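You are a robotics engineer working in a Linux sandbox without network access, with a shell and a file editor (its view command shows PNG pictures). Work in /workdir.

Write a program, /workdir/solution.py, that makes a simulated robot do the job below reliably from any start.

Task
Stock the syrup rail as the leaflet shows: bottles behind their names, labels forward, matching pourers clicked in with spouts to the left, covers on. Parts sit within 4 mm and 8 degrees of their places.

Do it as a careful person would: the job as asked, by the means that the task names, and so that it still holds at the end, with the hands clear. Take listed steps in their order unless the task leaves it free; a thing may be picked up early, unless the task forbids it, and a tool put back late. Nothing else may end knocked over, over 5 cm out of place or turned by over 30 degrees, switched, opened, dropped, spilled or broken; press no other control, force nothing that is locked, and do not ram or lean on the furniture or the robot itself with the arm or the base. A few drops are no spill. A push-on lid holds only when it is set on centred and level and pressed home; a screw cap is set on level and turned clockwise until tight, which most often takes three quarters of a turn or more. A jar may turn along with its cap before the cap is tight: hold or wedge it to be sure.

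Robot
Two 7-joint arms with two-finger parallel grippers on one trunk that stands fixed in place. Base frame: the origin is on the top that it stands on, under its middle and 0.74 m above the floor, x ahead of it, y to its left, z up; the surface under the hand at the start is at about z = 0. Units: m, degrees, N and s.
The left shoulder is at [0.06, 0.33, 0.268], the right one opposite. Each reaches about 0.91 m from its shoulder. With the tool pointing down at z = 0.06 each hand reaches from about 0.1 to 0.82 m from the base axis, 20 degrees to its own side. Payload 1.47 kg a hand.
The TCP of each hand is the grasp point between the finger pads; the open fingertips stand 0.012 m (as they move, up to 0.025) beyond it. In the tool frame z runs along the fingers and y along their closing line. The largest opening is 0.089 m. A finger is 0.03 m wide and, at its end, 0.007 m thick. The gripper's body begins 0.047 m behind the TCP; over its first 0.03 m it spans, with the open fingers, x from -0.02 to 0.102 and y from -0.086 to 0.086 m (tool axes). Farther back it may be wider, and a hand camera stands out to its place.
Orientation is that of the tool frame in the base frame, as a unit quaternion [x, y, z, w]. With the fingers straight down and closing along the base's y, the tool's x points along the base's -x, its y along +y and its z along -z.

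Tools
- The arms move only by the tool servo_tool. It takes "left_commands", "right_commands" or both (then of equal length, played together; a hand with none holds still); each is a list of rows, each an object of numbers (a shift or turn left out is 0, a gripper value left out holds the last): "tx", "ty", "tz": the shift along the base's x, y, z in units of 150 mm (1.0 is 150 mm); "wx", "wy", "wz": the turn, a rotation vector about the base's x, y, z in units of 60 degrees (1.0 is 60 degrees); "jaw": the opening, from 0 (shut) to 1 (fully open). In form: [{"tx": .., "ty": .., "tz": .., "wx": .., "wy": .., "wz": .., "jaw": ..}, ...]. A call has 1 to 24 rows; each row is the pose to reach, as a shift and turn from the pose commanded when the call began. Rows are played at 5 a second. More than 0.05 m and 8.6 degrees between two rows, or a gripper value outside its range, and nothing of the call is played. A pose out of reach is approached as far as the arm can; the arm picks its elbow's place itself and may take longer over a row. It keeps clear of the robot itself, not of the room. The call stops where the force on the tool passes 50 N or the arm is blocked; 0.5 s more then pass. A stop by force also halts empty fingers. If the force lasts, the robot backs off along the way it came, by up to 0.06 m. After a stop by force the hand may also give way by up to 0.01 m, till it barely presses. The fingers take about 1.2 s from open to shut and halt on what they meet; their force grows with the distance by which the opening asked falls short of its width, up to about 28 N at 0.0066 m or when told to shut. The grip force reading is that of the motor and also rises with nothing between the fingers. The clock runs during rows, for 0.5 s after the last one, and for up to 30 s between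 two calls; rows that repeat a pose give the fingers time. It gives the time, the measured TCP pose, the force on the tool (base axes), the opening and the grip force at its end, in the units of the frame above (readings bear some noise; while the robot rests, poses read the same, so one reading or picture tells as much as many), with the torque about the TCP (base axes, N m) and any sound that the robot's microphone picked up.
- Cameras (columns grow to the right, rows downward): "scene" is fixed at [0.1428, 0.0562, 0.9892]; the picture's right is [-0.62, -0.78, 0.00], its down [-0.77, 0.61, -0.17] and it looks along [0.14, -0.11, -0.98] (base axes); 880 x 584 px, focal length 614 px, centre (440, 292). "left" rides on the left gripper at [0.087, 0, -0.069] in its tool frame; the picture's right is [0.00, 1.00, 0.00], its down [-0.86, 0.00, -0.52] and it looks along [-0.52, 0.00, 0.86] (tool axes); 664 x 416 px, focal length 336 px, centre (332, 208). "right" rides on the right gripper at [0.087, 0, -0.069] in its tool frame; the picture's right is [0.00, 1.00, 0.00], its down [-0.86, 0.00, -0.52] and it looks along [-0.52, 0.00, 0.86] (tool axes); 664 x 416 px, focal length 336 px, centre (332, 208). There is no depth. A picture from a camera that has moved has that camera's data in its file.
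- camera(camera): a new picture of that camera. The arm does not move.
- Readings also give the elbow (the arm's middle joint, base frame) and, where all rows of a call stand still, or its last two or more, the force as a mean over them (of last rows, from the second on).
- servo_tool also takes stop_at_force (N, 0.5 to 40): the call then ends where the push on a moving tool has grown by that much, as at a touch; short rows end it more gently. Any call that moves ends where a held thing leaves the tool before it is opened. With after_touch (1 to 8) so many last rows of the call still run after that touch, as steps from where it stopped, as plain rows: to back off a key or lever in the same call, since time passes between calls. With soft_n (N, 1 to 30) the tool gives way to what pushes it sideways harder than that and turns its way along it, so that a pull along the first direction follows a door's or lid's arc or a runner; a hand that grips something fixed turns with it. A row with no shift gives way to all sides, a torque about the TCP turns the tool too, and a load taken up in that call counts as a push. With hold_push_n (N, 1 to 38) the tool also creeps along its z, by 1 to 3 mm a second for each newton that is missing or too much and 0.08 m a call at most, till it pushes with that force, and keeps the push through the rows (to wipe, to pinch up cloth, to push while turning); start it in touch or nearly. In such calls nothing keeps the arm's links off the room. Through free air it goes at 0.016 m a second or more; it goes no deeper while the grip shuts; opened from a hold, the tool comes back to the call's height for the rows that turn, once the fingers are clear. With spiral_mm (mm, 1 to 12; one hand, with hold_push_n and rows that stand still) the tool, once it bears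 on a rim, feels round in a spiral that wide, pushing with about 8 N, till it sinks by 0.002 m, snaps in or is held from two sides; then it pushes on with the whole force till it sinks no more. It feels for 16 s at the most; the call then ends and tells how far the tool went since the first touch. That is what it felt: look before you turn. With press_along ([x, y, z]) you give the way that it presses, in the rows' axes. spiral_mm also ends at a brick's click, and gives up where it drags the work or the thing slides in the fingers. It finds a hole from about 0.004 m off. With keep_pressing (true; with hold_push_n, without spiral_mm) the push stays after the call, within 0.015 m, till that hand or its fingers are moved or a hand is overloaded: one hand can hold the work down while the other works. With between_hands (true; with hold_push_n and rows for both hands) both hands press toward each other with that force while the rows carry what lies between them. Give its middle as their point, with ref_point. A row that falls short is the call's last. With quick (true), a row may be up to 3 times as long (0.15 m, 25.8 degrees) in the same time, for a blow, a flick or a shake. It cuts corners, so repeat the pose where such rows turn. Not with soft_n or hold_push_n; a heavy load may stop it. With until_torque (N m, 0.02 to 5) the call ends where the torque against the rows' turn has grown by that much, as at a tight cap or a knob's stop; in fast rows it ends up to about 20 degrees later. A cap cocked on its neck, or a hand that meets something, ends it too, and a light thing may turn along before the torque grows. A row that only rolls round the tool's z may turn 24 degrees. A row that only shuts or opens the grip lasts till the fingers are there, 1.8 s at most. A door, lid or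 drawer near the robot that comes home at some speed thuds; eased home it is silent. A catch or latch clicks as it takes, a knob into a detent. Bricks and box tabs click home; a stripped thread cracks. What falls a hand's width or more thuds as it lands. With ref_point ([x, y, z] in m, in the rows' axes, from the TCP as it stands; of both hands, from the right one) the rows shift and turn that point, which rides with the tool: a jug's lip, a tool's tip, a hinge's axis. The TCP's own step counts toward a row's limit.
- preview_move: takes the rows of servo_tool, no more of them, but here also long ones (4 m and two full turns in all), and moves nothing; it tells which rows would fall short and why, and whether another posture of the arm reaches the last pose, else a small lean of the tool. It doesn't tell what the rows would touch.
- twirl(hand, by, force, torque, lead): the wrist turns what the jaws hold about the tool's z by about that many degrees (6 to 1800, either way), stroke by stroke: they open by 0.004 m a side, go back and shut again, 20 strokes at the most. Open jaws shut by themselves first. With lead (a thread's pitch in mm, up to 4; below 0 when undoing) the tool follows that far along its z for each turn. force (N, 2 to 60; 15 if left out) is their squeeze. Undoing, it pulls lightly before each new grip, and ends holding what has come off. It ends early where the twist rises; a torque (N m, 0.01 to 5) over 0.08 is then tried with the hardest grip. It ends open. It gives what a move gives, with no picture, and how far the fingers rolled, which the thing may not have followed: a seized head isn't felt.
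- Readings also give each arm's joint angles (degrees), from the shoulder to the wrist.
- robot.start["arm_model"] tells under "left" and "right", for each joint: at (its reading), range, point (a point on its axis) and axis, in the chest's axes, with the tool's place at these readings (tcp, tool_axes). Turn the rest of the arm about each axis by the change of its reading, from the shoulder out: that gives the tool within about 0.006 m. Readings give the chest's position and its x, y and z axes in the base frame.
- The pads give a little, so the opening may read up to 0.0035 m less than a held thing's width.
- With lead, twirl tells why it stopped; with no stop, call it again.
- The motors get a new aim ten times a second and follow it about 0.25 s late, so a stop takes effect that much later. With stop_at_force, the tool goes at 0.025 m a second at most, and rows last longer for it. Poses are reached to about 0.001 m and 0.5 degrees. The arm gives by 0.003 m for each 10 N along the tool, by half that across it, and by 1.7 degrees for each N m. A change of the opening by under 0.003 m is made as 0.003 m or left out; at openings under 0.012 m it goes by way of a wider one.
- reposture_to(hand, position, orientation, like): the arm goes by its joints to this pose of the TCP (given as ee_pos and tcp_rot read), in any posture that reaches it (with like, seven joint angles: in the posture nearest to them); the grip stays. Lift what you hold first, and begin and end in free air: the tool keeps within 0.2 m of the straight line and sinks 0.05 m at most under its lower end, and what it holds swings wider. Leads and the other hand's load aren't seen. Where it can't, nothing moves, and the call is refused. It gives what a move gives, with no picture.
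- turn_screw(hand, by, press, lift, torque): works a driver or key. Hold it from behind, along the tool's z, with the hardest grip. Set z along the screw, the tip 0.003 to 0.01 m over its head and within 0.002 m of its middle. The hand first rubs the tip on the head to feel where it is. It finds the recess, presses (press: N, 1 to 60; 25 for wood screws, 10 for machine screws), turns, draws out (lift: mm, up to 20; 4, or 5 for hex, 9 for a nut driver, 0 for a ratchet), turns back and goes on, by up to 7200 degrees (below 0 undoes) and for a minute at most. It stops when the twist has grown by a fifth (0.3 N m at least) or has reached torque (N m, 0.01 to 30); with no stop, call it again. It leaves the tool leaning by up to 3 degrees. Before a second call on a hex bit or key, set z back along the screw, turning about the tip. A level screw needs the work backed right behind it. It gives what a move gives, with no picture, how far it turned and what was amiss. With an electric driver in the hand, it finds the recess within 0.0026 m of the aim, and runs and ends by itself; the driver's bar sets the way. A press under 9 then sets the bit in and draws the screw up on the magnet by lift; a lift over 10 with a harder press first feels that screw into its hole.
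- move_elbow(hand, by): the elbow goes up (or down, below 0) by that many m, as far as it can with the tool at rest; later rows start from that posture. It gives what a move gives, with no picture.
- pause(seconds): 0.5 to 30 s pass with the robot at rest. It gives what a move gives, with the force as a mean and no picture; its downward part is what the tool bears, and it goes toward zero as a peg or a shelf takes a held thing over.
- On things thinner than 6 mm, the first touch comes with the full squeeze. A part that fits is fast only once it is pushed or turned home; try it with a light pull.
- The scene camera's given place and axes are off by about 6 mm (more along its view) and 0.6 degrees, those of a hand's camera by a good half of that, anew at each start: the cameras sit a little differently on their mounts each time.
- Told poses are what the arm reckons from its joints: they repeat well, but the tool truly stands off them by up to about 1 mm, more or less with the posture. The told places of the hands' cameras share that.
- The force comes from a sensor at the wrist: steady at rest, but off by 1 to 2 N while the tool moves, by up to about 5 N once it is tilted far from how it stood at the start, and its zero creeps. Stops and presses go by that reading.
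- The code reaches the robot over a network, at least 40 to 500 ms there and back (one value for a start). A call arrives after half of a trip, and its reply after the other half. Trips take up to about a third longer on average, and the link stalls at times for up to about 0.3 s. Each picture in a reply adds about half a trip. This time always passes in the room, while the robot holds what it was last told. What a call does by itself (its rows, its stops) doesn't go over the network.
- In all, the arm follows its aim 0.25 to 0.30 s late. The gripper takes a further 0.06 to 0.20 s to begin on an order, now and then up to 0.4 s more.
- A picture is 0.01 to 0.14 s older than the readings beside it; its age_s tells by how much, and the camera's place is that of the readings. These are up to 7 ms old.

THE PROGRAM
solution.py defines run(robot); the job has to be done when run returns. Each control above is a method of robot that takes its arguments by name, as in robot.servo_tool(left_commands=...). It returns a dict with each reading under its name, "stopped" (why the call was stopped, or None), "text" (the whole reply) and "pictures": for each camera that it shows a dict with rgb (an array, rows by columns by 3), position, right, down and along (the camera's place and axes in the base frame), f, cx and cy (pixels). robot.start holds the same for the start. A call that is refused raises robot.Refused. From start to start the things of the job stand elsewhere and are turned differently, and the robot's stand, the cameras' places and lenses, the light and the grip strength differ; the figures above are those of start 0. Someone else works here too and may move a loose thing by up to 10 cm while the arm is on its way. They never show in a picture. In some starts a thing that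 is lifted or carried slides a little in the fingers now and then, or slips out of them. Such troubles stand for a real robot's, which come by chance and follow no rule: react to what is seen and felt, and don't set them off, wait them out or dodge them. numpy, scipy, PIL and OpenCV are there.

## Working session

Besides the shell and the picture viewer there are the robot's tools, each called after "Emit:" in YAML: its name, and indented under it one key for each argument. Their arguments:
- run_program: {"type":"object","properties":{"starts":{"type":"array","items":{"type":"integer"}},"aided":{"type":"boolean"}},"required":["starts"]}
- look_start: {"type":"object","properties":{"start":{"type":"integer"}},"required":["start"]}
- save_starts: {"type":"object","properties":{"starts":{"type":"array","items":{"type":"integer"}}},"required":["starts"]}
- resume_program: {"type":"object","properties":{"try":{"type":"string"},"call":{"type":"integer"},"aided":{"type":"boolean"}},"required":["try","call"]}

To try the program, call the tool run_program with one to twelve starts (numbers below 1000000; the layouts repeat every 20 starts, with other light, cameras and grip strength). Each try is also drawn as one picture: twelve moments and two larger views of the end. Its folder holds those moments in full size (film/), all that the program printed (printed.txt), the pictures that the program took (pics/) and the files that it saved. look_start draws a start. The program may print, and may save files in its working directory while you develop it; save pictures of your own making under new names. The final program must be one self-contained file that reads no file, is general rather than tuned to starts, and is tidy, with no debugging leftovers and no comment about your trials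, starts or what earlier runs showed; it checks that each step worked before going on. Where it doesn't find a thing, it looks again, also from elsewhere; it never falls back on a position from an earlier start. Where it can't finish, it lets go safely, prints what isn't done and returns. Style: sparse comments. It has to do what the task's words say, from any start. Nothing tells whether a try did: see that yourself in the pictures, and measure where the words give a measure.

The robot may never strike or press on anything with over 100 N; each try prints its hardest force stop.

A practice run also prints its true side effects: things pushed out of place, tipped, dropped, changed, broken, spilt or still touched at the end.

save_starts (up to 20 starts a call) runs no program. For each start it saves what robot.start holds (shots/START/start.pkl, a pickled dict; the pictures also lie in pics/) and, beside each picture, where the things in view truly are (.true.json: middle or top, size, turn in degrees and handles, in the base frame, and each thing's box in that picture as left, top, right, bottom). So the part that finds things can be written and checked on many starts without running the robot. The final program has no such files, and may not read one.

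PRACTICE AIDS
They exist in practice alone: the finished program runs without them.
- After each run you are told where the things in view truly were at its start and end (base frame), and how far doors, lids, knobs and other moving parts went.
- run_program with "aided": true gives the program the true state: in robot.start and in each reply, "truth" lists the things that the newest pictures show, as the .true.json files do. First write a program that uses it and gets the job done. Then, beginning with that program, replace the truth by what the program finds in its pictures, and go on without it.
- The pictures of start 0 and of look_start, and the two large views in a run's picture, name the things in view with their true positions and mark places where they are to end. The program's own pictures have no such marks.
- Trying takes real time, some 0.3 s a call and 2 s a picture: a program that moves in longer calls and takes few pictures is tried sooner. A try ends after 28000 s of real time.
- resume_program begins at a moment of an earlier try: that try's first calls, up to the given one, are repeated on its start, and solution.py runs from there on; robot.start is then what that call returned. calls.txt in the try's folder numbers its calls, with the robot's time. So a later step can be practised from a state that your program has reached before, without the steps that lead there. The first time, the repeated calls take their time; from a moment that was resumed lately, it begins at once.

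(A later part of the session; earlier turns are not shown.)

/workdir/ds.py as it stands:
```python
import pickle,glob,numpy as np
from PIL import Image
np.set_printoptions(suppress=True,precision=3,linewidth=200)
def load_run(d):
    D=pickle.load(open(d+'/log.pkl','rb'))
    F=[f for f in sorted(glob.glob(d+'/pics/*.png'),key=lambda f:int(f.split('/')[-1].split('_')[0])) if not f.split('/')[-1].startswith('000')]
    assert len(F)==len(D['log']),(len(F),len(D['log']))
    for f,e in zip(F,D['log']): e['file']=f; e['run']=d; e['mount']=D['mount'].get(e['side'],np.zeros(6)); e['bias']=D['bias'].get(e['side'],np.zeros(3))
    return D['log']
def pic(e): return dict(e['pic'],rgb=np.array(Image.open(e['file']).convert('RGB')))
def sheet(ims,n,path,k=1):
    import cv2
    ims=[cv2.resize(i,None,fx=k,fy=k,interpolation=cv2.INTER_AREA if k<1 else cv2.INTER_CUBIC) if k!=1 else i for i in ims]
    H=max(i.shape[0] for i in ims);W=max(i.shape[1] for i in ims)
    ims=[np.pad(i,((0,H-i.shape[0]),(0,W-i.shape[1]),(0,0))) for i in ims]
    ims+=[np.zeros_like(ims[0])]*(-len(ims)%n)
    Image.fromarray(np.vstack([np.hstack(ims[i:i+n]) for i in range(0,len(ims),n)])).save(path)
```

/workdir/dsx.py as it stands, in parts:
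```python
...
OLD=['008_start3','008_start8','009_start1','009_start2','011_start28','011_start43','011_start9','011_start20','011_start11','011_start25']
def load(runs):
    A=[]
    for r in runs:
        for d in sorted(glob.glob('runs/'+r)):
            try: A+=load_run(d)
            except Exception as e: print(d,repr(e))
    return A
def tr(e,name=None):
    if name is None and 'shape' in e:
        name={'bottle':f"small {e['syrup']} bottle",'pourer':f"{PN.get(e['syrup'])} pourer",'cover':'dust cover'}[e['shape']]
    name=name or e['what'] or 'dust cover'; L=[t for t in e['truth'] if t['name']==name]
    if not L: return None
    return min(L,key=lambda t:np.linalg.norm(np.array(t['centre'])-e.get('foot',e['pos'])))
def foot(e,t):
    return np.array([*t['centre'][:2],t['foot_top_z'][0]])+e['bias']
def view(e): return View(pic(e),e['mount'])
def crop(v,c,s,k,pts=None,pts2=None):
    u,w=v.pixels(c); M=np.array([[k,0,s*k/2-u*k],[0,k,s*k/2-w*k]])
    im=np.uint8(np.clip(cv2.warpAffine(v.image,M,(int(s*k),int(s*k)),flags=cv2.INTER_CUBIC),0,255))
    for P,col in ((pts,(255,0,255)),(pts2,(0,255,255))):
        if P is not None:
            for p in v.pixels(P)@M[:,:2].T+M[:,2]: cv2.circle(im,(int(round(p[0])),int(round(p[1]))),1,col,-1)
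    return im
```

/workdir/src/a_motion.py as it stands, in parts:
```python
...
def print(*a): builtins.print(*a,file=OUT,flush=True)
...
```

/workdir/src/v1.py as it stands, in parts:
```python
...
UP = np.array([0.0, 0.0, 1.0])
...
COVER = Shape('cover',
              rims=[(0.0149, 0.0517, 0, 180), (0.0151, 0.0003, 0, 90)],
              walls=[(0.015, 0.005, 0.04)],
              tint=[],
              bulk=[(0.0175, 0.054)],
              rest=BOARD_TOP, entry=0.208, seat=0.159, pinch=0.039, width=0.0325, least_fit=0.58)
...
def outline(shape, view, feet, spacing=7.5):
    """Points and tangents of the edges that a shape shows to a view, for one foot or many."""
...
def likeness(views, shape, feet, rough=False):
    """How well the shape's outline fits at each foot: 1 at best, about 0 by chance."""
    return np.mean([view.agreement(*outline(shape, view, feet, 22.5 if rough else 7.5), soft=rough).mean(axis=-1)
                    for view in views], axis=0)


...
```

```bash
cd /workdir; awk '/== cover/{p=1} p' runs/015_start4/log.txt | cut -c1-170 | head -60; grep -hE "SETBACK|down|press|slide" runs/015_start9/log.txt | cut -c1-120 | head -40
```

```text
== cover honey 569.9
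  survey [' 0.89 e1', ' 0.81 e1']
    observe  #86 c414 h-61 l6 fit 0.94 [ 392.274 -300.057   12.68 ] err [ 0.6 -0.1  0.7] tilt 0
    observe  #87 c417 h-62 l6 fit 0.93 [ 392.185 -300.049   12.717] err [ 0.5 -0.1  0.7] tilt 0
    choose [  0.392  -0.3     0.097 -52.2     6.      0.   ] wish -62 room 14 []
    around   #88 c421 h-52 l6 fit 0.87 [ 392.448 -299.903   12.711] err [0.8 0.1 0.7] tilt 0
    choose [  0.399   0.001   0.274 -34.139   6.      0.   ] wish -34 room 25 []
    route None 0.27
    held     #89 c428 h-34 l6 fit 0.83 [399.459   2.412 234.467] err [-0.2  0.4  0.5] tilt 0
    slide est [-0.141  0.79   0.001] true [ 0.253  0.579 -0.466] tilt 0
    target [-0.255  0.449] 0.91 shift [-0.797 -0.84 ]
    down True 0.5 0.8 0.032
    observe  #90 c435 h-125 l0 fit 0.80 [394.577  -5.617 167.519] err [-4.1 -6.6  8.5] tilt 0
    observe  #91 c438 h-195 l0 fit 0.42 [395.867  -1.497 165.382] err [-2.8 -2.5  6.4] tilt 0
SETBACK the cover does not sit in its place
  survey []
  survey [' 0.89 e0', ' 0.86 e1', ' 0.85 e1']
    observe  #95 c451 h-13 l0 fit 0.91 [ 321.826 -299.933   12.679] err [0.2 0.  0.7] tilt 0
    observe  #96 c454 h-107 l0 fit 0.90 [ 322.534 -300.528   13.118] err [ 0.9 -0.5  1.1] tilt 0
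    choose [  0.323  -0.301   0.097 -67.395   0.      0.   ] wish -67 room 19 []
    around   #97 c458 h-67 l0 fit 0.86 [ 322.461 -300.355   13.115] err [ 0.8 -0.4  1.1] tilt 0
    choose [  0.399   0.001   0.274 -44.139   0.      0.   ] wish -44 room 3 []
    route None 0.27
    held     #98 c465 h-44 l0 fit 0.54 [398.616   0.887 234.401] err [ 1.  -0.1  1.4] tilt 0
    slide est [0.687 0.256 0.001] true [-0.085 -0.313 -1.4  ] tilt 0
    target [-0.112 -0.785] 0.67 shift [ 0.188 -0.549]
    down True 55.1 0.0 0.032
    held     #99 c469 h-44 l0 fit 0.53 [398.987   0.882 235.099] err [ 0.3 -0.1  1.1] tilt 0
    slide est [ 0.743  0.297 -0.001] true [ 0.419  0.172 -1.1  ] tilt 0
    target [ 0.034 -0.759] 0.69 shift [-0.036 -0.518]
    down True 54.9 0.5 0.032
    held     #100 c473 h-44 l0 fit 0.56 [399.687   0.035 234.999] err [ 1. -1.  1.] tilt 0
    slide est [ 0.854  0.616 -0.002] true [-0.562  0.617 -1.   ] tilt 0
    target [ 0.173 -0.732] 0.66 shift [-0.598  0.356]
    down True 54.9 0.5 0.032
      ! 476 servo_tool ['the left tool went since the first touch: [-0.0029, -0.0012, -0.0018]']
SETBACK the cover did not go into its place
    route None 0.27
  survey []
  survey [' 0.88 e0', ' 0.86 e1', ' 0.85 e1']
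    observe  #104 c496 h-13 l0 fit 0.91 [ 321.572 -299.684   12.585] err [-0.1  0.3  0.6] tilt 0
    observe  #105 c499 h-107 l0 fit 0.89 [ 321.572 -300.08    12.161] err [-0.1 -0.1  0.2] tilt 0
    choose [  0.322  -0.3     0.096 -67.455   0.      0.   ] wish -67 room 20 []
    around   #106 c503 h-67 l0 fit 0.86 [ 321.656 -299.853   12.157] err [-0.   0.1  0.2] tilt 0
    choose [  0.399   0.001   0.274 -44.139   0.      0.   ] wish -44 room 3 []
    route None 0.27
    held     #107 c510 h-44 l0 fit 0.51 [399.424   1.23  235.6  ] err [ 0.8 -0.8  0.6] tilt 0
    slide est [ 0.647  0.489 -0.   ] true [-0.445  0.526 -0.6  ] tilt 0
    target [ 0.503 -0.968] 0.68 shift [-0.005 -1.075]
    down True 54.2 0.5 0.0315
    held     #108 c514 h-45 l-0 fit 0.53 [399.319   0.435 234.801] err [ 0.7  0.4 -0.2] tilt 0
    slide est [0.494 0.353 0.   ] true [ 0.321 -0.403  0.2  ] tilt 0
    target [ 0.653 -0.722] 0.7 shift [ 0.25  -0.033]
    down True 54.0 0.8 0.0315
    held     #109 c518 h-45 l-0 fit 0.52 [399.228   0.913 234.501] err [ 0.6 -0.1 -0.5] tilt 0
    slide est [0.092 0.489 0.   ] true [-0.381  0.169  0.5  ] tilt 0
    target [ 0.553 -0.82 ] 0.68 shift [ 0.242 -0.609]
    down True 53.6 1.1 0.0315
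      ! 521 servo_tool ['the left tool went since the first touch: [0.0004, 0.0, -0.0005]']
SETBACK the cover did not go into its place
SETBACK stopped in row 7 (left hand): the held thing left the tool; the commanded pose is now the measured one
    slide est [ 0.372 -1.144  0.003] true [ 0.74 -0.43  0.3 ] tilt 0
    down True -0.8 -2.1 0.0264
    slide est [ 0.485 -0.819 -0.003] true [-0.409 -0.707 -0.7  ] tilt 0
    down True -0.0 -1.6 0.026
    slide est [ 0.762 -1.021  0.001] true [1.219 0.286 0.5  ] tilt 0
    down True -0.5 -1.9 0.0268
    slide est [ 1.    -0.761 -0.577] true [ 0.852 -0.179 -1.3  ] tilt 0
    down True 0.0 -1.7 0.0268
    slide est [ 1.    -1.059 -1.139] true [ 1.683 -0.693  0.2  ] tilt 0
    down True -0.1 1.1 0.0264
    press 9 33.4 [ 0.186 -0.621 -2.198] snap
    slide est [-2.74  -0.864 -0.001] true [-1.698  0.085  0.7  ] tilt 0
    down True 0.9 0.9 0.0268
    press 9 30.5 [ 0.585 -0.155 -2.797] snap
    slide est [ 0.034 -1.306  0.001] true [-0.214 -1.183  0.4  ] tilt 0
    down True 1.1 0.9 0.0268
    press 5 16.7 [ 0.45  -0.119 -1.499] snap
    slide est [ 1.    -0.933 -0.586] true [ 1.419  0.195 -0.1  ] tilt 0
    down True 0.7 1.0 0.0264
    press 8 21.5 [ 0.167  0.096 -1.398] snap
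    slide est [ 0.636 -1.226  0.001] true [ 0.238 -1.126 -0.608] tilt 0
    down True 0.7 0.5 0.0336
SETBACK the cover does not sit in its place
    slide est [ 0.608 -1.315  0.001] true [ 0.611 -0.73  -0.   ] tilt 0
    down True 53.9 -0.3 0.0312
    slide est [ 0.603 -1.127  0.001] true [ 0.313 -0.465  0.2  ] tilt 0
    down True 54.1 0.5 0.0312
    slide est [ 0.532 -1.26   0.   ] true [ 0.246 -0.66   0.1  ] tilt 0
    down True 53.8 0.0 0.0312
SETBACK the cover did not go into its place
    slide est [ 0.435 -1.313  0.   ] true [ 0.138 -1.169 -0.4  ] tilt 0
    down True 53.5 -0.3 0.0307
    slide est [ 0.058 -1.539  0.   ] true [ 0.243 -0.595  0.6  ] tilt 0
    down True 53.6 -0.1 0.0307
    slide est [ 0.008 -1.014 -0.   ] true [ 0.403 -0.868 -0.1  ] tilt 0
    down True 53.1 1.5 0.0307
SETBACK the cover did not go into its place
    slide est [ 0.416 -1.343  0.   ] true [ 0.078 -0.779 -1.   ] tilt 0
    down True 54.5 0.7 0.0307
```

```bash
cd /workdir && grep -B7 -A6 "SETBACK stopped" runs/015_start*/log.txt | cut -c15-210; grep -h SETBACK runs/015_start*/log.txt | sort | uniq -c; cat > t.py <<'EOF'
from dsx import *
A=load(['015*'])
E=[e for e in A if e['tag']=='observe' and e['shape']=='cover' and e['foot'][2]>.1]
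ims=[]
for e in E[:8]:
    t=tr(e); v=view(e); f=foot(e,t); print(e['run'],(e['foot']-f)*1e3,e['fit'],likeness([v],COVER,f))
    ims.append(crop(v,f+.03*UP,170,2.2,None,outline(COVER,v,f,15)[0] if len(ims)%4>1 else None))
sheet(ims,4,'v/a.png')
EOF
python3 t.py
```

```text
9/log.txt-    observe  #7 c27 h-90 l0 fit 0.78 [ 202.19  -147.268   11.461] err [-0.4  0.2 -0.5] tilt 0
9/log.txt-    label by -40.8 true -40.0 err -0.8
9/log.txt-    choose [  0.202  -0.147   0.177 -40.675   0.      0.   ] wish -41 room 33 []
9/log.txt-    around   #8 c31 h-41 l0 fit 0.82 [ 202.597 -147.78    12.173] err [-0.  -0.4  0.2] tilt 0
9/log.txt-    choose [  0.35   -0.      0.204 -81.451   0.      0.   ] wish -81 room 72 []
9/log.txt-    route [array([ 0.296, -0.084])] 0.20400000000000001
9/log.txt-      ! 36 servo_tool ['stopped in row 7 (left hand): the held thing left the tool; the commanded pose is now the measured one']
9/log.txt:SETBACK stopped in row 7 (left hand): the held thing left the tool; the commanded pose is now the measured one
9/log.txt-    observe  #10 c43 h-125 l0 fit 0.22 [354.784  10.736  25.119] err [ 69.2 104.2  13.1] tilt 0
9/log.txt-  survey ['honey 0.88 e0', 'grenadine 0.76 e0', 'mint 0.74 e1', 'violet 0.76 e1']
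9/log.txt-    observe  #12 c49 h-23 l0 fit 0.74 [285.448 -93.701  12.25 ] err [-0.2 -0.3  0.3] tilt 0
9/log.txt-    observe  #13 c52 h-74 l0 fit 0.83 [285.043 -93.525  11.762] err [-0.6 -0.1 -0.2] tilt 0
9/log.txt-    label by -60.3 true -60.0 err -0.3
9/log.txt-    choose [  0.285  -0.094   0.178 -25.228   0.      0.   ] wish -25 room 53 []
      1 SETBACK stopped in row 7 (left hand): the held thing left the tool; the commanded pose is now the measured one
     12 SETBACK the cover did not go into its place
      4 SETBACK the cover does not sit in its place
      1 SETBACK the pourer slipped out of the fingers
runs/015_start3 [-4.542 -7.588  8.421] 0.7595945155179155 0.6140175370945334
runs/015_start3 [-2.147 -3.474  3.36 ] 0.2721090913843472 0.6002419914714383
runs/015_start4 [-4.089 -6.633  8.519] 0.7970434417303552 0.6502343405885055
runs/015_start4 [-2.799 -2.514  6.382] 0.4215973660517291 0.6219073876879632
runs/015_start8 [-4.252 -5.482  7.767] 0.7187440427175315 0.6709724226543582
runs/015_start8 [-2.075 -1.524  2.905] 0.2645548023968191 0.6077277113725418
runs/015_start9 [-5.148 -7.094  9.547] 0.7053816187351148 0.6777396543594664
runs/015_start9 [-3.599 -5.347  6.887] 0.12532364466338683 0.6407507507757335
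```

View /workdir/v/a.png

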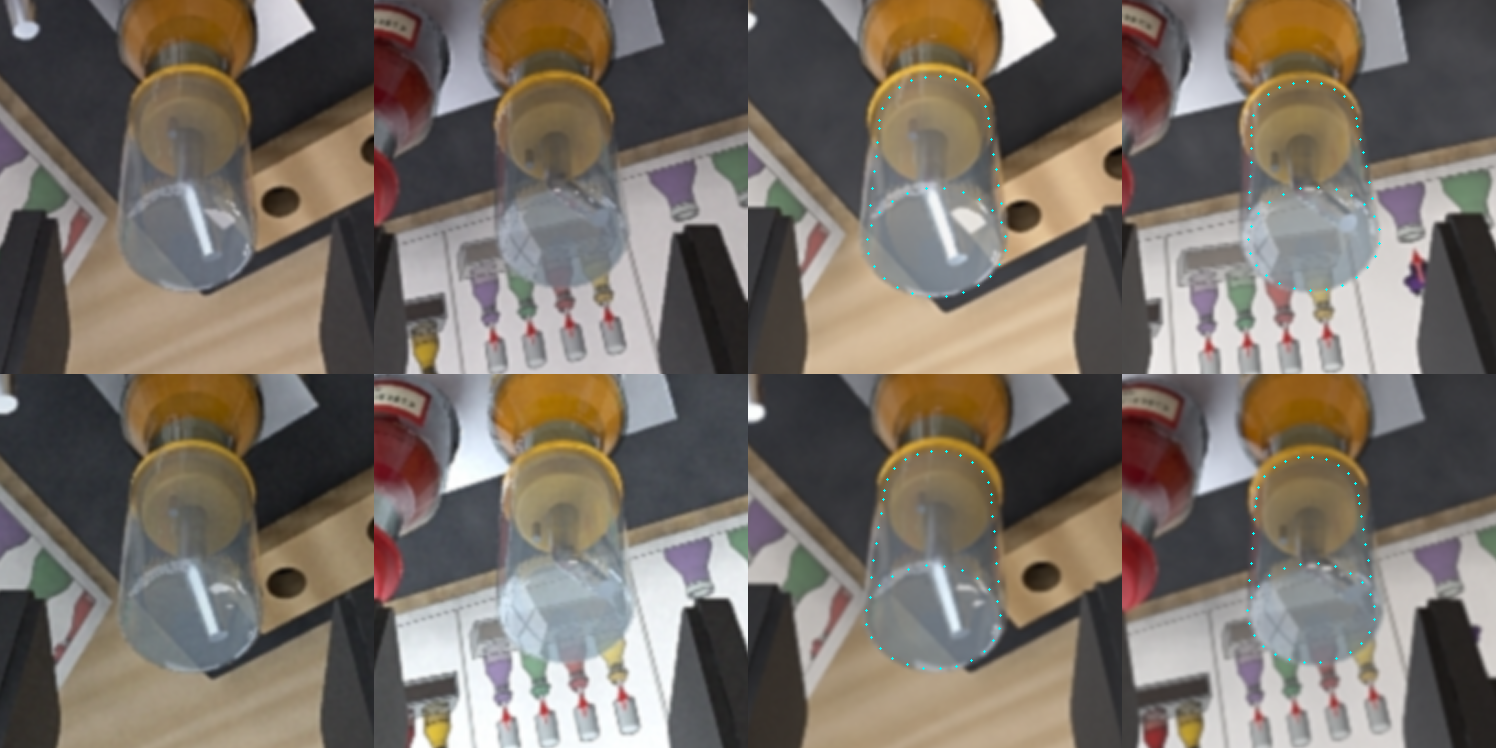

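```bash
cd /workdir && grep -B6 -A12 "SETBACK the pourer slipped" runs/015_start*/log.txt | cut -c15-210; grep -h "^      !" runs/015_start*/log.txt | grep -v "first touch" | cut -c1-200;  cat > t.py <<'EOF'
from dsx import *
A=load(['015*'])
E=[e for e in A if e['tag']=='observe' and e['shape']=='cover' and e['foot'][2]>.1]
E+=[e for e in load(OLD) if e['tag']=='c_rail']
V=[(view(e),foot(e,tr(e))) for e in E if tr(e) and tr(e)['centre'][2]>.1]
rs=np.arange(.0125,.0205,.0005); print(len(V),' '*12,np.round(rs*1e3,1))
for h in (.0003,.0517,.054):
    for a,b in ((0,30),(30,60),(60,90),(90,120),(120,150),(150,180)):
        S=np.array([[likeness([v],COVER._replace(rims=[(r,h,a,b)],walls=[]),f) for r in rs] for v,f in V])
        print(f'{h:.4f} {a:3d}-{b:3d}',np.round(S.mean(0)*100).astype(int))
for a,b in ((.005,.02),(.02,.035),(.035,.05)):
    S=np.array([[likeness([v],COVER._replace(rims=[],walls=[(r,a,b)]),f) for r in rs] for v,f in V])
    print(f'wall {a} {b}',np.round(S.mean(0)*100).astype(int))
EOF
python3 t.py
```

```text
4/log.txt-    observe  #58 c271 h12 l0 fit 0.95 [431.716 130.819  16.825] err [ 0.  -0.2  0.8] tilt 0
4/log.txt-    spout by 59.6 true 60.0 err -0.4
4/log.txt-    choose [  0.432   0.131   0.117 -70.952   0.      0.   ] wish -71 room 31 []
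4/log.txt-    around   #59 c275 h-71 l0 fit 0.88 [432.196 130.824  16.822] err [ 0.5 -0.2  0.8] tilt 0
4/log.txt-    choose [  0.399  -0.14    0.218 -36.383   0.      0.   ] wish -11 room 14 []
4/log.txt-    route None 0.27
4/log.txt:SETBACK the pourer slipped out of the fingers
4/log.txt-      ! 283 servo_tool ['heard: thud']
4/log.txt-    observe  #61 c287 h-125 l0 fit 0.41 [ 397.07  -143.104  134.718] err [ 74.4  71.9 122.7] tilt 0
4/log.txt-    observe  #62 c290 h-205 l0 fit 0.39 [ 396.021 -138.707  131.866] err [ 73.4  76.3 119.9] tilt 0
4/log.txt-  survey ['violet 0.88 e1']
4/log.txt-  survey ['violet 0.79 e1']
4/log.txt-  survey ['mint 0.63 e5', 'violet 0.92 e2']
4/log.txt-    observe  #66 c304 h-213 l0 fit 0.96 [ 324.055 -216.162   11.231] err [ 1.4 -1.2 -0.8] tilt 0
4/log.txt-    observe  #67 c310 h-24 l0 fit 0.96 [ 323.552 -215.376   13.339] err [ 0.9 -0.4  1.3] tilt 0
4/log.txt-    spout by 45.1 true 45.0 err 0.1
4/log.txt-    choose [   0.324   -0.215    0.113 -141.75     0.       0.   ] wish -82 room 7 []
4/log.txt-    around   #68 c316 h-142 l0 fit 0.89 [ 323.018 -216.207   13.336] err [ 0.4 -1.2  1.3] tilt 0
4/log.txt-    choose [  0.399  -0.14    0.218 -96.608   0.      0.   ] wish -97 room 38 []
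      ! 283 servo_tool ['heard: thud']
      ! 36 servo_tool ['stopped in row 7 (left hand): the held thing left the tool; the commanded pose is now the measured one']
24              [12.5 13.  13.5 14.  14.5 15.  15.5 16.  16.5 17.  17.5 18.  18.5 19.  19.5 20. ]
0.0003   0- 30 [11 21 35 49 61 72 81 87 89 90 88 86 82 75 63 49]
0.0003  30- 60 [26 29 34 39 44 50 57 67 76 77 71 61 46 27  7 -9]
0.0003  60- 90 [56 56 57 58 61 65 71 77 80 80 78 72 60 45 26 10]
0.0003  90-120 [38 42 47 51 53 52 51 50 54 60 65 64 58 48 37 26]
0.0003 120-150 [-13  -8  -2   6  13  20  30  39  45  46  42  31  18   5  -5 -11]
0.0003 150-180 [-19 -16 -14 -14 -14 -13 -11  -6   0   4   8  10  10   9   6   5]
0.0517   0- 30 [ 20  23  27  30  29  29  29  32  31  23  11  -2 -12 -19 -24 -26]
0.0517  30- 60 [36 39 41 42 50 59 69 73 66 53 40 26 15  8  3 -1]
0.0517  60- 90 [41 43 44 51 60 68 74 75 68 53 35 19  9  3  0 -3]
0.0517  90-120 [34 39 48 60 72 81 84 76 60 40 18  2 -2 -2 -1 -1]
0.0517 120-150 [20 32 50 67 80 85 83 75 62 43 21  7  4  4  3  2]
0.0517 150-180 [17 36 56 72 80 82 79 72 56 36 16  3 -2 -2 -1  0]
0.0540   0- 30 [ 13  15  19  23  24  26  25  25  28  33  37  34  23   8  -5 -15]
0.0540  30- 60 [28 32 34 37 40 45 52 59 65 65 57 43 29 17  7  0]
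0.0540  60- 90 [42 48 53 59 64 66 69 69 61 47 30 16  8  2 -1 -3]
0.0540  90-120 [42 55 67 75 78 75 64 46 24  6 -1 -3 -2 -1 -1 -1]
0.0540 120-150 [66 78 83 81 74 60 43 22  8  3  4  3  1 -1 -3 -4]
0.0540 150-180 [78 81 79 73 59 40 19  4 -2 -3 -2  0  3  8 13 18]
wall 0.005 0.02 [60 62 61 60 60 63 68 75 79 77 70 56 39 22  8  1]
wall 0.02 0.035 [ 36  45  54  62  69  77  81  79  71  56  36  17   4  -6 -10 -12]
wall 0.035 0.05 [ 27  29  38  51  63  73  78  76  66  49  30  12   1  -5  -8 -10]
```

```bash
cd /workdir && cat > t.py <<'EOF'
from dsx import *
A=load(['015_start4'])
for i in range(57,67):
    e=A[i]; t=tr(e,'green pourer'); print(i+1,e['side'],e['tag'],e['pose'],t and (t['centre'],t['yaw'],t['tilt'],t['foot_top_z']))
sheet([pic(A[i])['rgb'][:416,:664] if i!=59 else pic(A[i])['rgb'][60:476,150:814] for i in (59,60,64,65)],2,'v/a.png')
EOF
python3 t.py; sed -n 274,286p runs/015_start4/calls.txt
```

```text
58 left observe [ 0.432  0.131  0.126 11.847  0.     0.   ] ([0.432, 0.13, 0.051], -150.0, 0, [0.016, 0.086])
59 left around [  0.432   0.131   0.052 -70.952   0.      0.   ] ([0.432, 0.13, 0.051], -150.0, 0, [0.016, 0.086])
60 scene  [  0.399  -0.14    0.27  -36.383   0.      0.   ] ([0.401, -0.138, 0.252], -111.0, 16, [0.213, 0.291])
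61 left observe [   0.388   -0.156    0.248 -124.672    0.       0.   ] ([0.323, -0.216, 0.047], -135.0, 0, [0.012, 0.082])
62 left observe [   0.379   -0.135    0.245 -204.672    0.       0.   ] ([0.323, -0.216, 0.047], -135.0, 0, [0.012, 0.082])
63 left survey [  0.44    0.102   0.31  -73.184   0.      0.   ] ([0.323, -0.216, 0.047], -135.0, 0, [0.012, 0.082])
64 left survey [ 0.46   0.142  0.31  21.816  0.     0.   ] ([0.323, -0.216, 0.047], -135.0, 0, [0.012, 0.082])
65 left survey [  0.423   0.16    0.31  106.816   0.      0.   ] ([0.323, -0.216, 0.047], -135.0, 0, [0.012, 0.082])
66 left observe [   0.326   -0.211    0.126 -213.184    0.       0.   ] ([0.323, -0.216, 0.047], -135.0, 0, [0.012, 0.082])
67 left observe [  0.324  -0.216   0.121 -24.197   0.      0.   ] ([0.323, -0.216, 0.047], -135.0, 0, [0.012, 0.082])
274 378.0 s servo_tool
275 378.1 s camera
276 379.7 s servo_tool
277 380.8 s servo_tool
278 381.0 s preview_move
279 383.7 s servo_tool
280 387.0 s servo_tool
281 389.6 s servo_tool
282 389.8 s camera
283 391.3 s servo_tool
284 392.2 s servo_tool
285 392.4 s preview_move
286 395.9 s servo_tool
```

View /workdir/v/a.png

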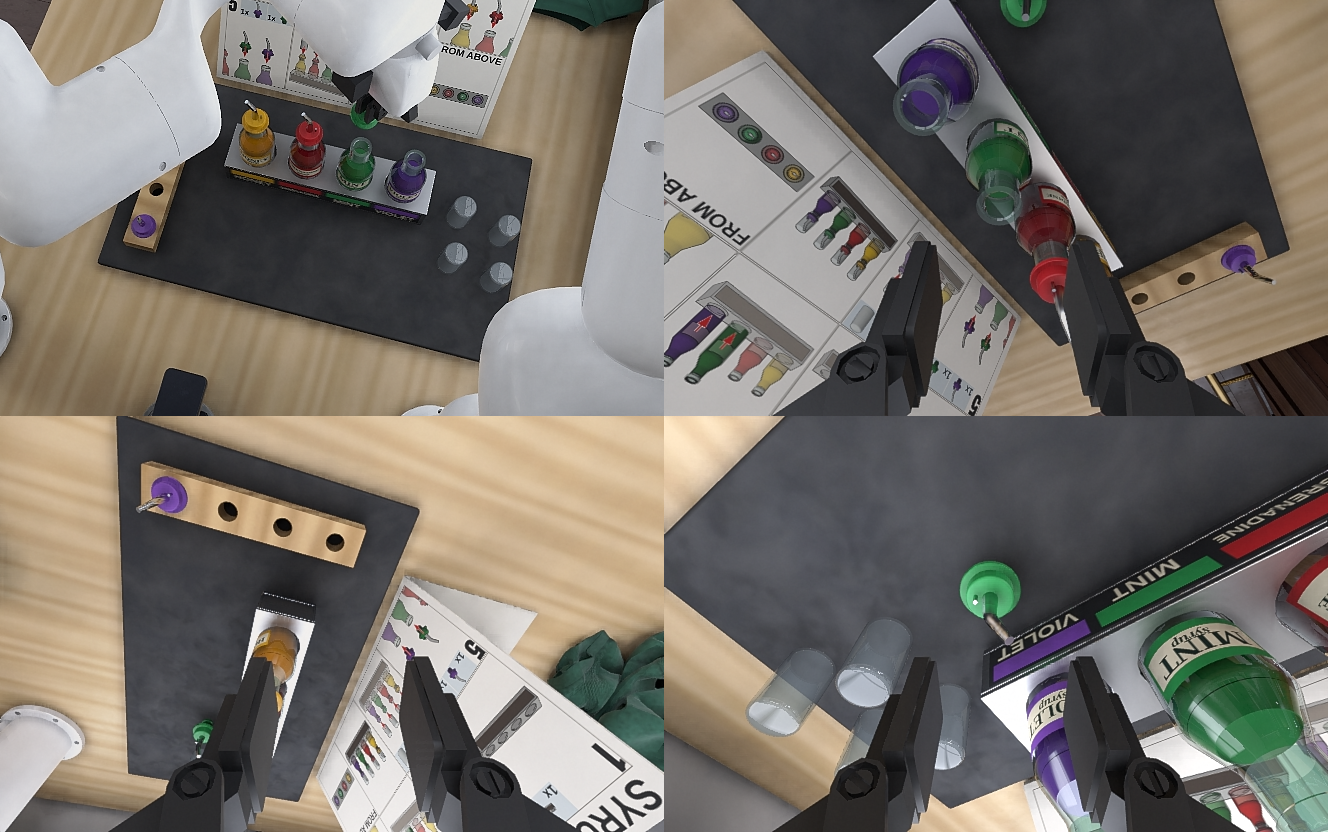

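```bash
cd /workdir && ls && wc -l src/*.py && cat src/v1.py
```

```text
base0.py
build.py
cal0.py
ds.py
dsx.py
ed.py
lib0.py
m1.py
mount0.npy
pics
runs
shots
slips.py
solution.py
src
start0
t.py
t2.py
truth_all.txt
v
vis0.py
  217 src/a_aided.py
   90 src/a_motion.py
   87 src/dev.py
  403 src/j1.py
  180 src/m1.py
   32 src/probe1.py
   34 src/probe2.py
  320 src/v1.py
   68 src/v2.py
 1431 total
"""Stock the syrup rail: bottles, then pourers, then covers, all with the left hand.

Lengths are in metres, angles in degrees. A thing's place is the middle of its foot.
"""
from collections import namedtuple
from itertools import chain

import cv2
import numpy as np
from scipy.optimize import least_squares, linear_sum_assignment
from scipy.spatial.transform import Rotation

UP = np.array([0.0, 0.0, 1.0])
BOARD_TOP = 0.012
RAIL_TOP, RAIL_LENGTH, RAIL_WIDTH = 0.062, 0.2922, 0.0679
HOLE_RADIUS, HOLE_PITCH = 0.0259, 0.070

# Hue, hue tolerance and least saturation of each syrup and its pourer, in the leaflet's order.
SYRUPS = {'honey': (38, 16, 0.54), 'grenadine': (-2, 18, 0.36),
          'mint': (138, 35, 0.26), 'violet': (262, 30, 0.26)}

# rims: (radius, height, angles from and to, either side of the camera); walls: (radius, from, to);
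# tint: (radius, height) of rings that show the syrup's colour; bulk: (radius, top) for clearance;
# rest, entry, seat: the foot's height when loose, when it first meets its place, and when home;
# pinch, width: where it is gripped; least_fit: how well its outline must fit in a search.
Shape = namedtuple('Shape', 'name rims walls tint bulk rest entry seat pinch width least_fit')
BOTTLE = Shape('bottle',
               rims=[(0.0139, 0.1363, 0, 180), (0.0093, 0.1356, 0, 180), (0.025, 0.003, 0, 75)],
               walls=[(0.025, 0.008, 0.055)],
               tint=[(0.019, 0.088), (0.019, 0.078), (0.008, 0.05)],
               bulk=[(0.025, 0.1), (0.014, 0.136)],
               rest=BOARD_TOP, entry=RAIL_TOP, seat=0.020, pinch=0.127, width=0.0267, least_fit=0.43)
POURER = Shape('pourer',
               rims=[(0.0174, 0.0188, 0, 75), (0.0174, 0.0208, 75, 120), (0.0132, 0.0299, 0, 150)],
               walls=[],
               tint=[(0.015, 0.0205), (0.009, 0.03)],
               bulk=[(0.018, 0.03), (0.0125, 0.07)],
               rest=0.016, entry=0.156, seat=0.138, pinch=0.0355, width=0.0267, least_fit=0.58)
COVER = Shape('cover',
              rims=[(0.0149, 0.0517, 0, 180), (0.0151, 0.0003, 0, 90)],
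              walls=[(0.015, 0.005, 0.04)],
              tint=[],
              bulk=[(0.0175, 0.054)],
              rest=BOARD_TOP, entry=0.208, seat=0.159, pinch=0.039, width=0.0325, least_fit=0.58)
SQUEEZED_COVER = COVER._replace(walls=[], rims=[(0.0169, 0.0003, 0, 30), (0.0165, 0.0003, 30, 60),
                                                (0.0156, 0.0003, 60, 90), (0.0142, 0.0517, 60, 150)])


def wrap(angle):
    return (angle + 180.0) % 360.0 - 180.0


def unit(angle):
    angle = np.radians(angle)
    return np.stack([np.cos(angle), np.sin(angle), np.zeros_like(angle)], axis=-1)


def bearing(vector):
    return float(np.degrees(np.arctan2(vector[1], vector[0])))


def apart(a, b):
    return np.linalg.norm((np.asarray(a) - b)[..., :2], axis=-1)


def ramp(value, low, high):
    return np.clip((value - low) / (high - low), 0.0, 1.0)


def arc(centre, radius, angles):
    return centre + radius * unit(angles), unit(angles + 90)


def segment(a, b, count):
    shares = (np.arange(count)[:, None] + 0.5) / count
    return a + (b - a) * shares, np.tile((b - a) / np.linalg.norm(b - a), (count, 1))


def joined(curves):
    return tuple(np.vstack(part) for part in zip(*curves))


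def grid(centre, reach, step, yreach=None):
    xs, ys = (np.arange(-round(r / step), round(r / step) + 1) * step for r in (reach, yreach or reach))
    return centre + np.stack(np.meshgrid(xs, ys, [0.0], indexing='ij'), axis=-1).reshape(-1, 3)


class View:
    """A picture with its camera, whose told place is corrected by a mount error."""

    def __init__(self, picture, mount):
        u, _, v = np.linalg.svd(np.column_stack([picture['right'], picture['down'], picture['along']]))
        self.told = np.array(picture['position'], float), u @ v
        self.focal = picture['f']
        self.middle = np.array([picture['cx'], picture['cy']]) - 0.5
        self.remount(mount)

        self.image = cv2.GaussianBlur(picture['rgb'].astype(np.float32), (0, 0), 0.8)
        self.size = np.array(self.image.shape[1::-1])
        gx, gy = (cv2.Sobel(self.image, cv2.CV_32F, *order, scale=0.25) for order in ((1, 0), (0, 1)))
        xx, yy, xy = (cv2.GaussianBlur(g.sum(axis=2), (0, 0), 0.7) for g in (gx * gx, gy * gy, gx * gy))
        self.grain = max(1.5, float(np.sqrt(np.percentile(xx + yy, 25))))
        self.sharp = np.dstack([xx - yy, 2 * xy]) / (xx + yy + (2.5 * self.grain) ** 2)[..., None]
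        self.soft = cv2.GaussianBlur(self.sharp, (0, 0), 1.2)

        hue, saturation, value = cv2.split(cv2.cvtColor(self.image / 255, cv2.COLOR_RGB2HSV))
        self.tints = {syrup: (ramp(-abs(wrap(hue - middle)), -spread - 6, -spread + 6) * ramp(value, 0.06, 0.14)
                              * ramp(saturation, least - 0.07, least + 0.07)).astype(np.float32)
                      for syrup, (middle, spread, least) in SYRUPS.items()}

    def remount(self, mount):
        position, axes = self.told
        self.position = position + axes @ mount[:3]
        self.axes = axes @ Rotation.from_rotvec(mount[3:]).as_matrix()

    def pixels(self, points):
        local = (points - self.position) @ self.axes
        return self.middle + self.focal * local[..., :2] / np.maximum(local[..., 2:], 1e-3)

    def shows(self, points, border=4):
        pixels = self.pixels(points)
        return np.all((pixels > border) & (pixels < self.size - 1 - border), axis=-1)

    def sample(self, layer, pixels):
        flat = pixels.reshape(-1, 2).astype(np.float32)
        padded = np.pad(flat, ((0, -len(flat) % 1024), (0, 0))).reshape(-1, 1024, 2)
        values = cv2.remap(layer, padded, None, cv2.INTER_LINEAR)
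        return values.reshape(-1, *layer.shape[2:])[:len(flat)].reshape(pixels.shape[:-1] + layer.shape[2:])

    def frame(self, points, tangents):
        """Pixels of curve points, and the curve's normals there."""
        pixels = self.pixels(points)
        along = self.pixels(points + 1e-4 * tangents) - pixels
        return pixels, along[..., ::-1] * [-1, 1] / (np.linalg.norm(along, axis=-1, keepdims=True) + 1e-12)

    def agreement(self, points, tangents, soft=False):
        """1 where an edge runs along the curve, -1 where one crosses it, 0 where there is none."""
        pixels, normals = self.frame(points, tangents)
        field = self.sample(self.soft if soft else self.sharp, pixels)
        x, y = normals[..., 0], normals[..., 1]
        return field[..., 0] * (x * x - y * y) + field[..., 1] * 2 * x * y

    def edges(self, points, tangents, window):
        """The strongest edge within so many pixels across each curve point, its normal and weight."""
        pixels, normals = self.frame(points, tangents)
        offsets = np.arange(-window - 1, window + 1.01, 0.5)
        across = pixels[:, None] + normals[:, None] * offsets[:, None]
        along = (normals[:, ::-1] * [1, -1])[:, None]
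        profile = sum(self.sample(self.image, across + k * along) for k in range(-2, 3)) / 5
        slope = 2 * np.linalg.norm(profile[:, 2:] - profile[:, :-2], axis=2)
        best = np.argmax(slope[:, 1:-1], axis=1) + 1
        before, peak, after = (slope[np.arange(len(best)), best + k] for k in (-1, 0, 1))
        shift = offsets[best + 1] + 0.25 * (before - after) / np.minimum(before - 2 * peak + after, -1e-6)
        clear = (peak >= np.maximum(before, after)) & self.shows(points, window + 4)
        weight = clear * ramp(peak, self.grain, 4 * self.grain)
        return pixels + normals * np.where(clear, shift, 0)[:, None], normals, weight


def snap(views, curves, guess, windows, prior=0.0):
    """Adjust parameters till curves(view, parameters) lie on the edges that the views show."""
    value = guess = np.array(guess, float)
    for window in windows:
        found = [view.edges(*curves(view, value), window) for view in views]

        def misses(trial):
            parts = [prior * (trial - guess)]
            for view, (pixels, normals, weight) in zip(views, found):
                points = curves(view, trial)[0]
                parts.append(((view.pixels(points) - pixels) * normals).sum(axis=1) * weight)
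            return np.concatenate(parts)

        value = least_squares(misses, value, loss='cauchy', f_scale=window / 4, x_scale=1e-3, max_nfev=20).x
    return value


def outline(shape, view, feet, spacing=7.5):
    """Points and tangents of the edges that a shape shows to a view, for one foot or many."""
    feet = feet[..., None, :]
    toward = view.position - feet
    facing = np.degrees(np.arctan2(toward[..., 1], toward[..., 0]))
    points, tangents = [], []
    for side in (-1, 1):
        for radius, height, start, end in shape.rims:
            angles = facing + side * np.arange(start + spacing / 2, end, spacing)
            points.append(feet + height * UP + radius * unit(angles))
            tangents.append(unit(angles + 90))
        for radius, low, high in shape.walls:
            grazing = np.degrees(np.arccos(radius / np.maximum(apart(view.position, feet), radius)))
            heights = np.linspace(low, high, int(90 / spacing))[:, None]
            points.append(feet + radius * unit(facing + side * grazing) + heights * UP)
            tangents.append(np.broadcast_to(UP, points[-1].shape))
    return np.concatenate(points, axis=-2), np.concatenate(tangents, axis=-2)


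def likeness(views, shape, feet, rough=False):
    """How well the shape's outline fits at each foot: 1 at best, about 0 by chance."""
    return np.mean([view.agreement(*outline(shape, view, feet, 22.5 if rough else 7.5), soft=rough).mean(axis=-1)
                    for view in views], axis=0)


def tinted(view, rings, feet, syrup):
    """The share of a syrup's colour on rings (radius, height) round each foot."""
    points = np.vstack([height * UP + radius * unit(np.arange(0.0, 360, 45)) for radius, height in rings])
    return view.sample(view.tints[syrup], view.pixels(feet[..., None, :] + points)).mean(axis=-1)


def peaks(places, scores, count, spacing):
    found, scores = [], scores.copy()
    while len(found) < count and scores.max() > 0:
        found.append(places[np.argmax(scores)])
        scores[apart(places, found[-1]) < spacing] = 0
    return found


def locate(views, shape, near, reach, depths=(0.0,), free_height=True):
    """The shape's foot within reach of a guess, and how well it fits there."""
    feet = np.vstack([grid(near + depth * UP, reach, 0.0014) for depth in depths])
    rough = likeness(views, shape, feet, rough=True)
    feet = np.vstack([grid(foot, 0.0012, 0.0006) for foot in feet[np.argsort(-rough)[:8]]])
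    foot = feet[np.argmax(likeness(views, shape, feet))]
    foot = snap(views, lambda view, at: outline(shape, view, at), foot, (2.5, 1.5),
                prior=np.array([1, 1, 300 if free_height else 3e4]))
    return foot, float(likeness(views, shape, foot))


def search(view, shape, middle, syrup=None):
    """The likeliest places of a loose thing round a middle, as (fit, foot), the best first."""
    feet = grid(np.r_[middle[:2], shape.rest], 0.3, 0.003, 0.45)
    feet = feet[view.shows(feet + shape.bulk[0][1] * UP, 8)]
    if not len(feet):
        return []
    if syrup is None:
        scores = np.concatenate([likeness([view], shape, part, rough=True)
                                 for part in np.array_split(feet, len(feet) // 4000 + 1)])
        guesses, reach = peaks(feet, scores, 8, 0.022), 0.003
    else:
        halo = [(shape.bulk[0][0] + 0.012, shape.tint[0][1])]
        scores = tinted(view, shape.tint, feet, syrup) - 0.6 * tinted(view, halo, feet, syrup) - 0.3
        guesses, reach = peaks(feet, scores, 5, 0.022), 0.014
    found = []
    for guess in guesses:
        foot, fit = locate([view], shape, guess, reach, free_height=False)
        if syrup is None or tinted(view, shape.tint, foot, syrup) > 0.35:
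            found.append((fit, foot))
    found.sort(key=lambda entry: -entry[0])
    return [entry for i, entry in enumerate(found) if all(apart(entry[1], f[1]) > 0.025 for f in found[:i])]


class Rail:
    """The rail's top: its middle, and the bearing from its front toward its back."""

    def __init__(self, x, y, turn):
        self.middle, self.turn = np.array([x, y, RAIL_TOP]), turn
        self.back, self.left = unit(turn), unit(turn + 90)

    def hole(self, slot):
        """The top of a hole; slots count from the left."""
        return self.middle + (1.5 - slot) * HOLE_PITCH * self.left

    def curves(self, slots=range(4), spacing=7.5):
        corners = [self.middle + a * RAIL_WIDTH / 2 * self.back + b * RAIL_LENGTH / 2 * self.left
                   for a, b in ((-1, -1), (1, -1), (1, 1), (-1, 1), (-1, -1))]
        sides = [segment(a, b, int(apart(a, b) * 1300 / spacing)) for a, b in zip(corners, corners[1:])]
        return joined(sides + [arc(self.hole(slot), HOLE_RADIUS, np.arange(0, 360, spacing)) for slot in slots])

    def fit(self, view, slots=range(4)):
        points, tangents = self.curves(slots)
        return float(view.agreement(points, tangents).sum() / max(view.shows(points).sum(), 40))

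    def names(self, view):
        """The slot of each syrup by the colours of the name plates, or None if they are not clear."""
        plate = (np.linspace(-0.018, 0.018, 9)[:, None, None] * self.left
                 + np.linspace(-0.018, -0.008, 4)[:, None] * UP - RAIL_WIDTH / 2 * self.back)
        shares = np.array([[view.sample(view.tints[syrup], view.pixels(self.hole(slot) + plate)).mean()
                            for slot in range(4)] for syrup in SYRUPS])
        rows, slots = linear_sum_assignment(shares, maximize=True)
        return dict(zip(SYRUPS, slots)) if np.sort(shares[rows, slots])[1] > 0.3 else None


def find_rail(view, slots=range(4)):
    """The likeliest rail in a view, and how well it fits."""
    step = 0.002
    xs, ys = np.arange(0.05, 0.7, step), np.arange(-0.55, 0.45, step)
    plane = np.stack(np.meshgrid(xs, ys, [RAIL_TOP], indexing='ij'), axis=-1)[:, :, 0]
    straight, slanted = (view.agreement(plane, unit(angle), soft=True).astype(np.float32) for angle in (0.0, 45.0))
    best = (-np.inf,)
    for turn in np.arange(-40, 40.1, 2):
        points, tangents = Rail(0, 0, turn).curves(slots)
        rows, columns = (np.round(points[:, :2] / step).astype(int) + 80).T
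        doubled = 2 * np.arctan2(tangents[:, 1], tangents[:, 0])
        scores = 0
        for layer, weights in ((straight, np.cos(doubled)), (slanted, np.sin(doubled))):
            kernel = np.zeros((161, 161), np.float32)
            np.add.at(kernel, (rows, columns), weights)
            scores = scores + cv2.filter2D(layer, -1, kernel, borderType=cv2.BORDER_CONSTANT)
        i, j = np.unravel_index(np.argmax(scores), scores.shape)
        best = max(best, (scores[i, j], xs[i], ys[j], turn))
    rail = refit_rail([view], Rail(*best[1:]), slots, (5, 3, 2))
    return rail, rail.fit(view, slots)


def refit_rail(views, rail, slots, windows):
    def placed(value):
        return Rail(value[0], value[1], np.degrees(value[2]))

    guess = [*rail.middle[:2], np.radians(rail.turn)]
    return placed(snap(views, lambda view, value: placed(value).curves(slots), guess, windows, prior=1.0))


def calibrate(views, rail):
    """The camera's mount error and the rail's place, from views of the empty rail."""
    def curves(view, value):
        view.remount(value[:6])
        return Rail(value[6], value[7], np.degrees(value[8])).curves()

    guess = [0] * 6 + [*rail.middle[:2], np.radians(rail.turn)]
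    value = snap(views, curves, guess, (14, 10, 6, 4, 2, 2), prior=10.0)
    for view in views:
        view.remount(value[:6])
    return value[:6], Rail(value[6], value[7], np.degrees(value[8]))
```

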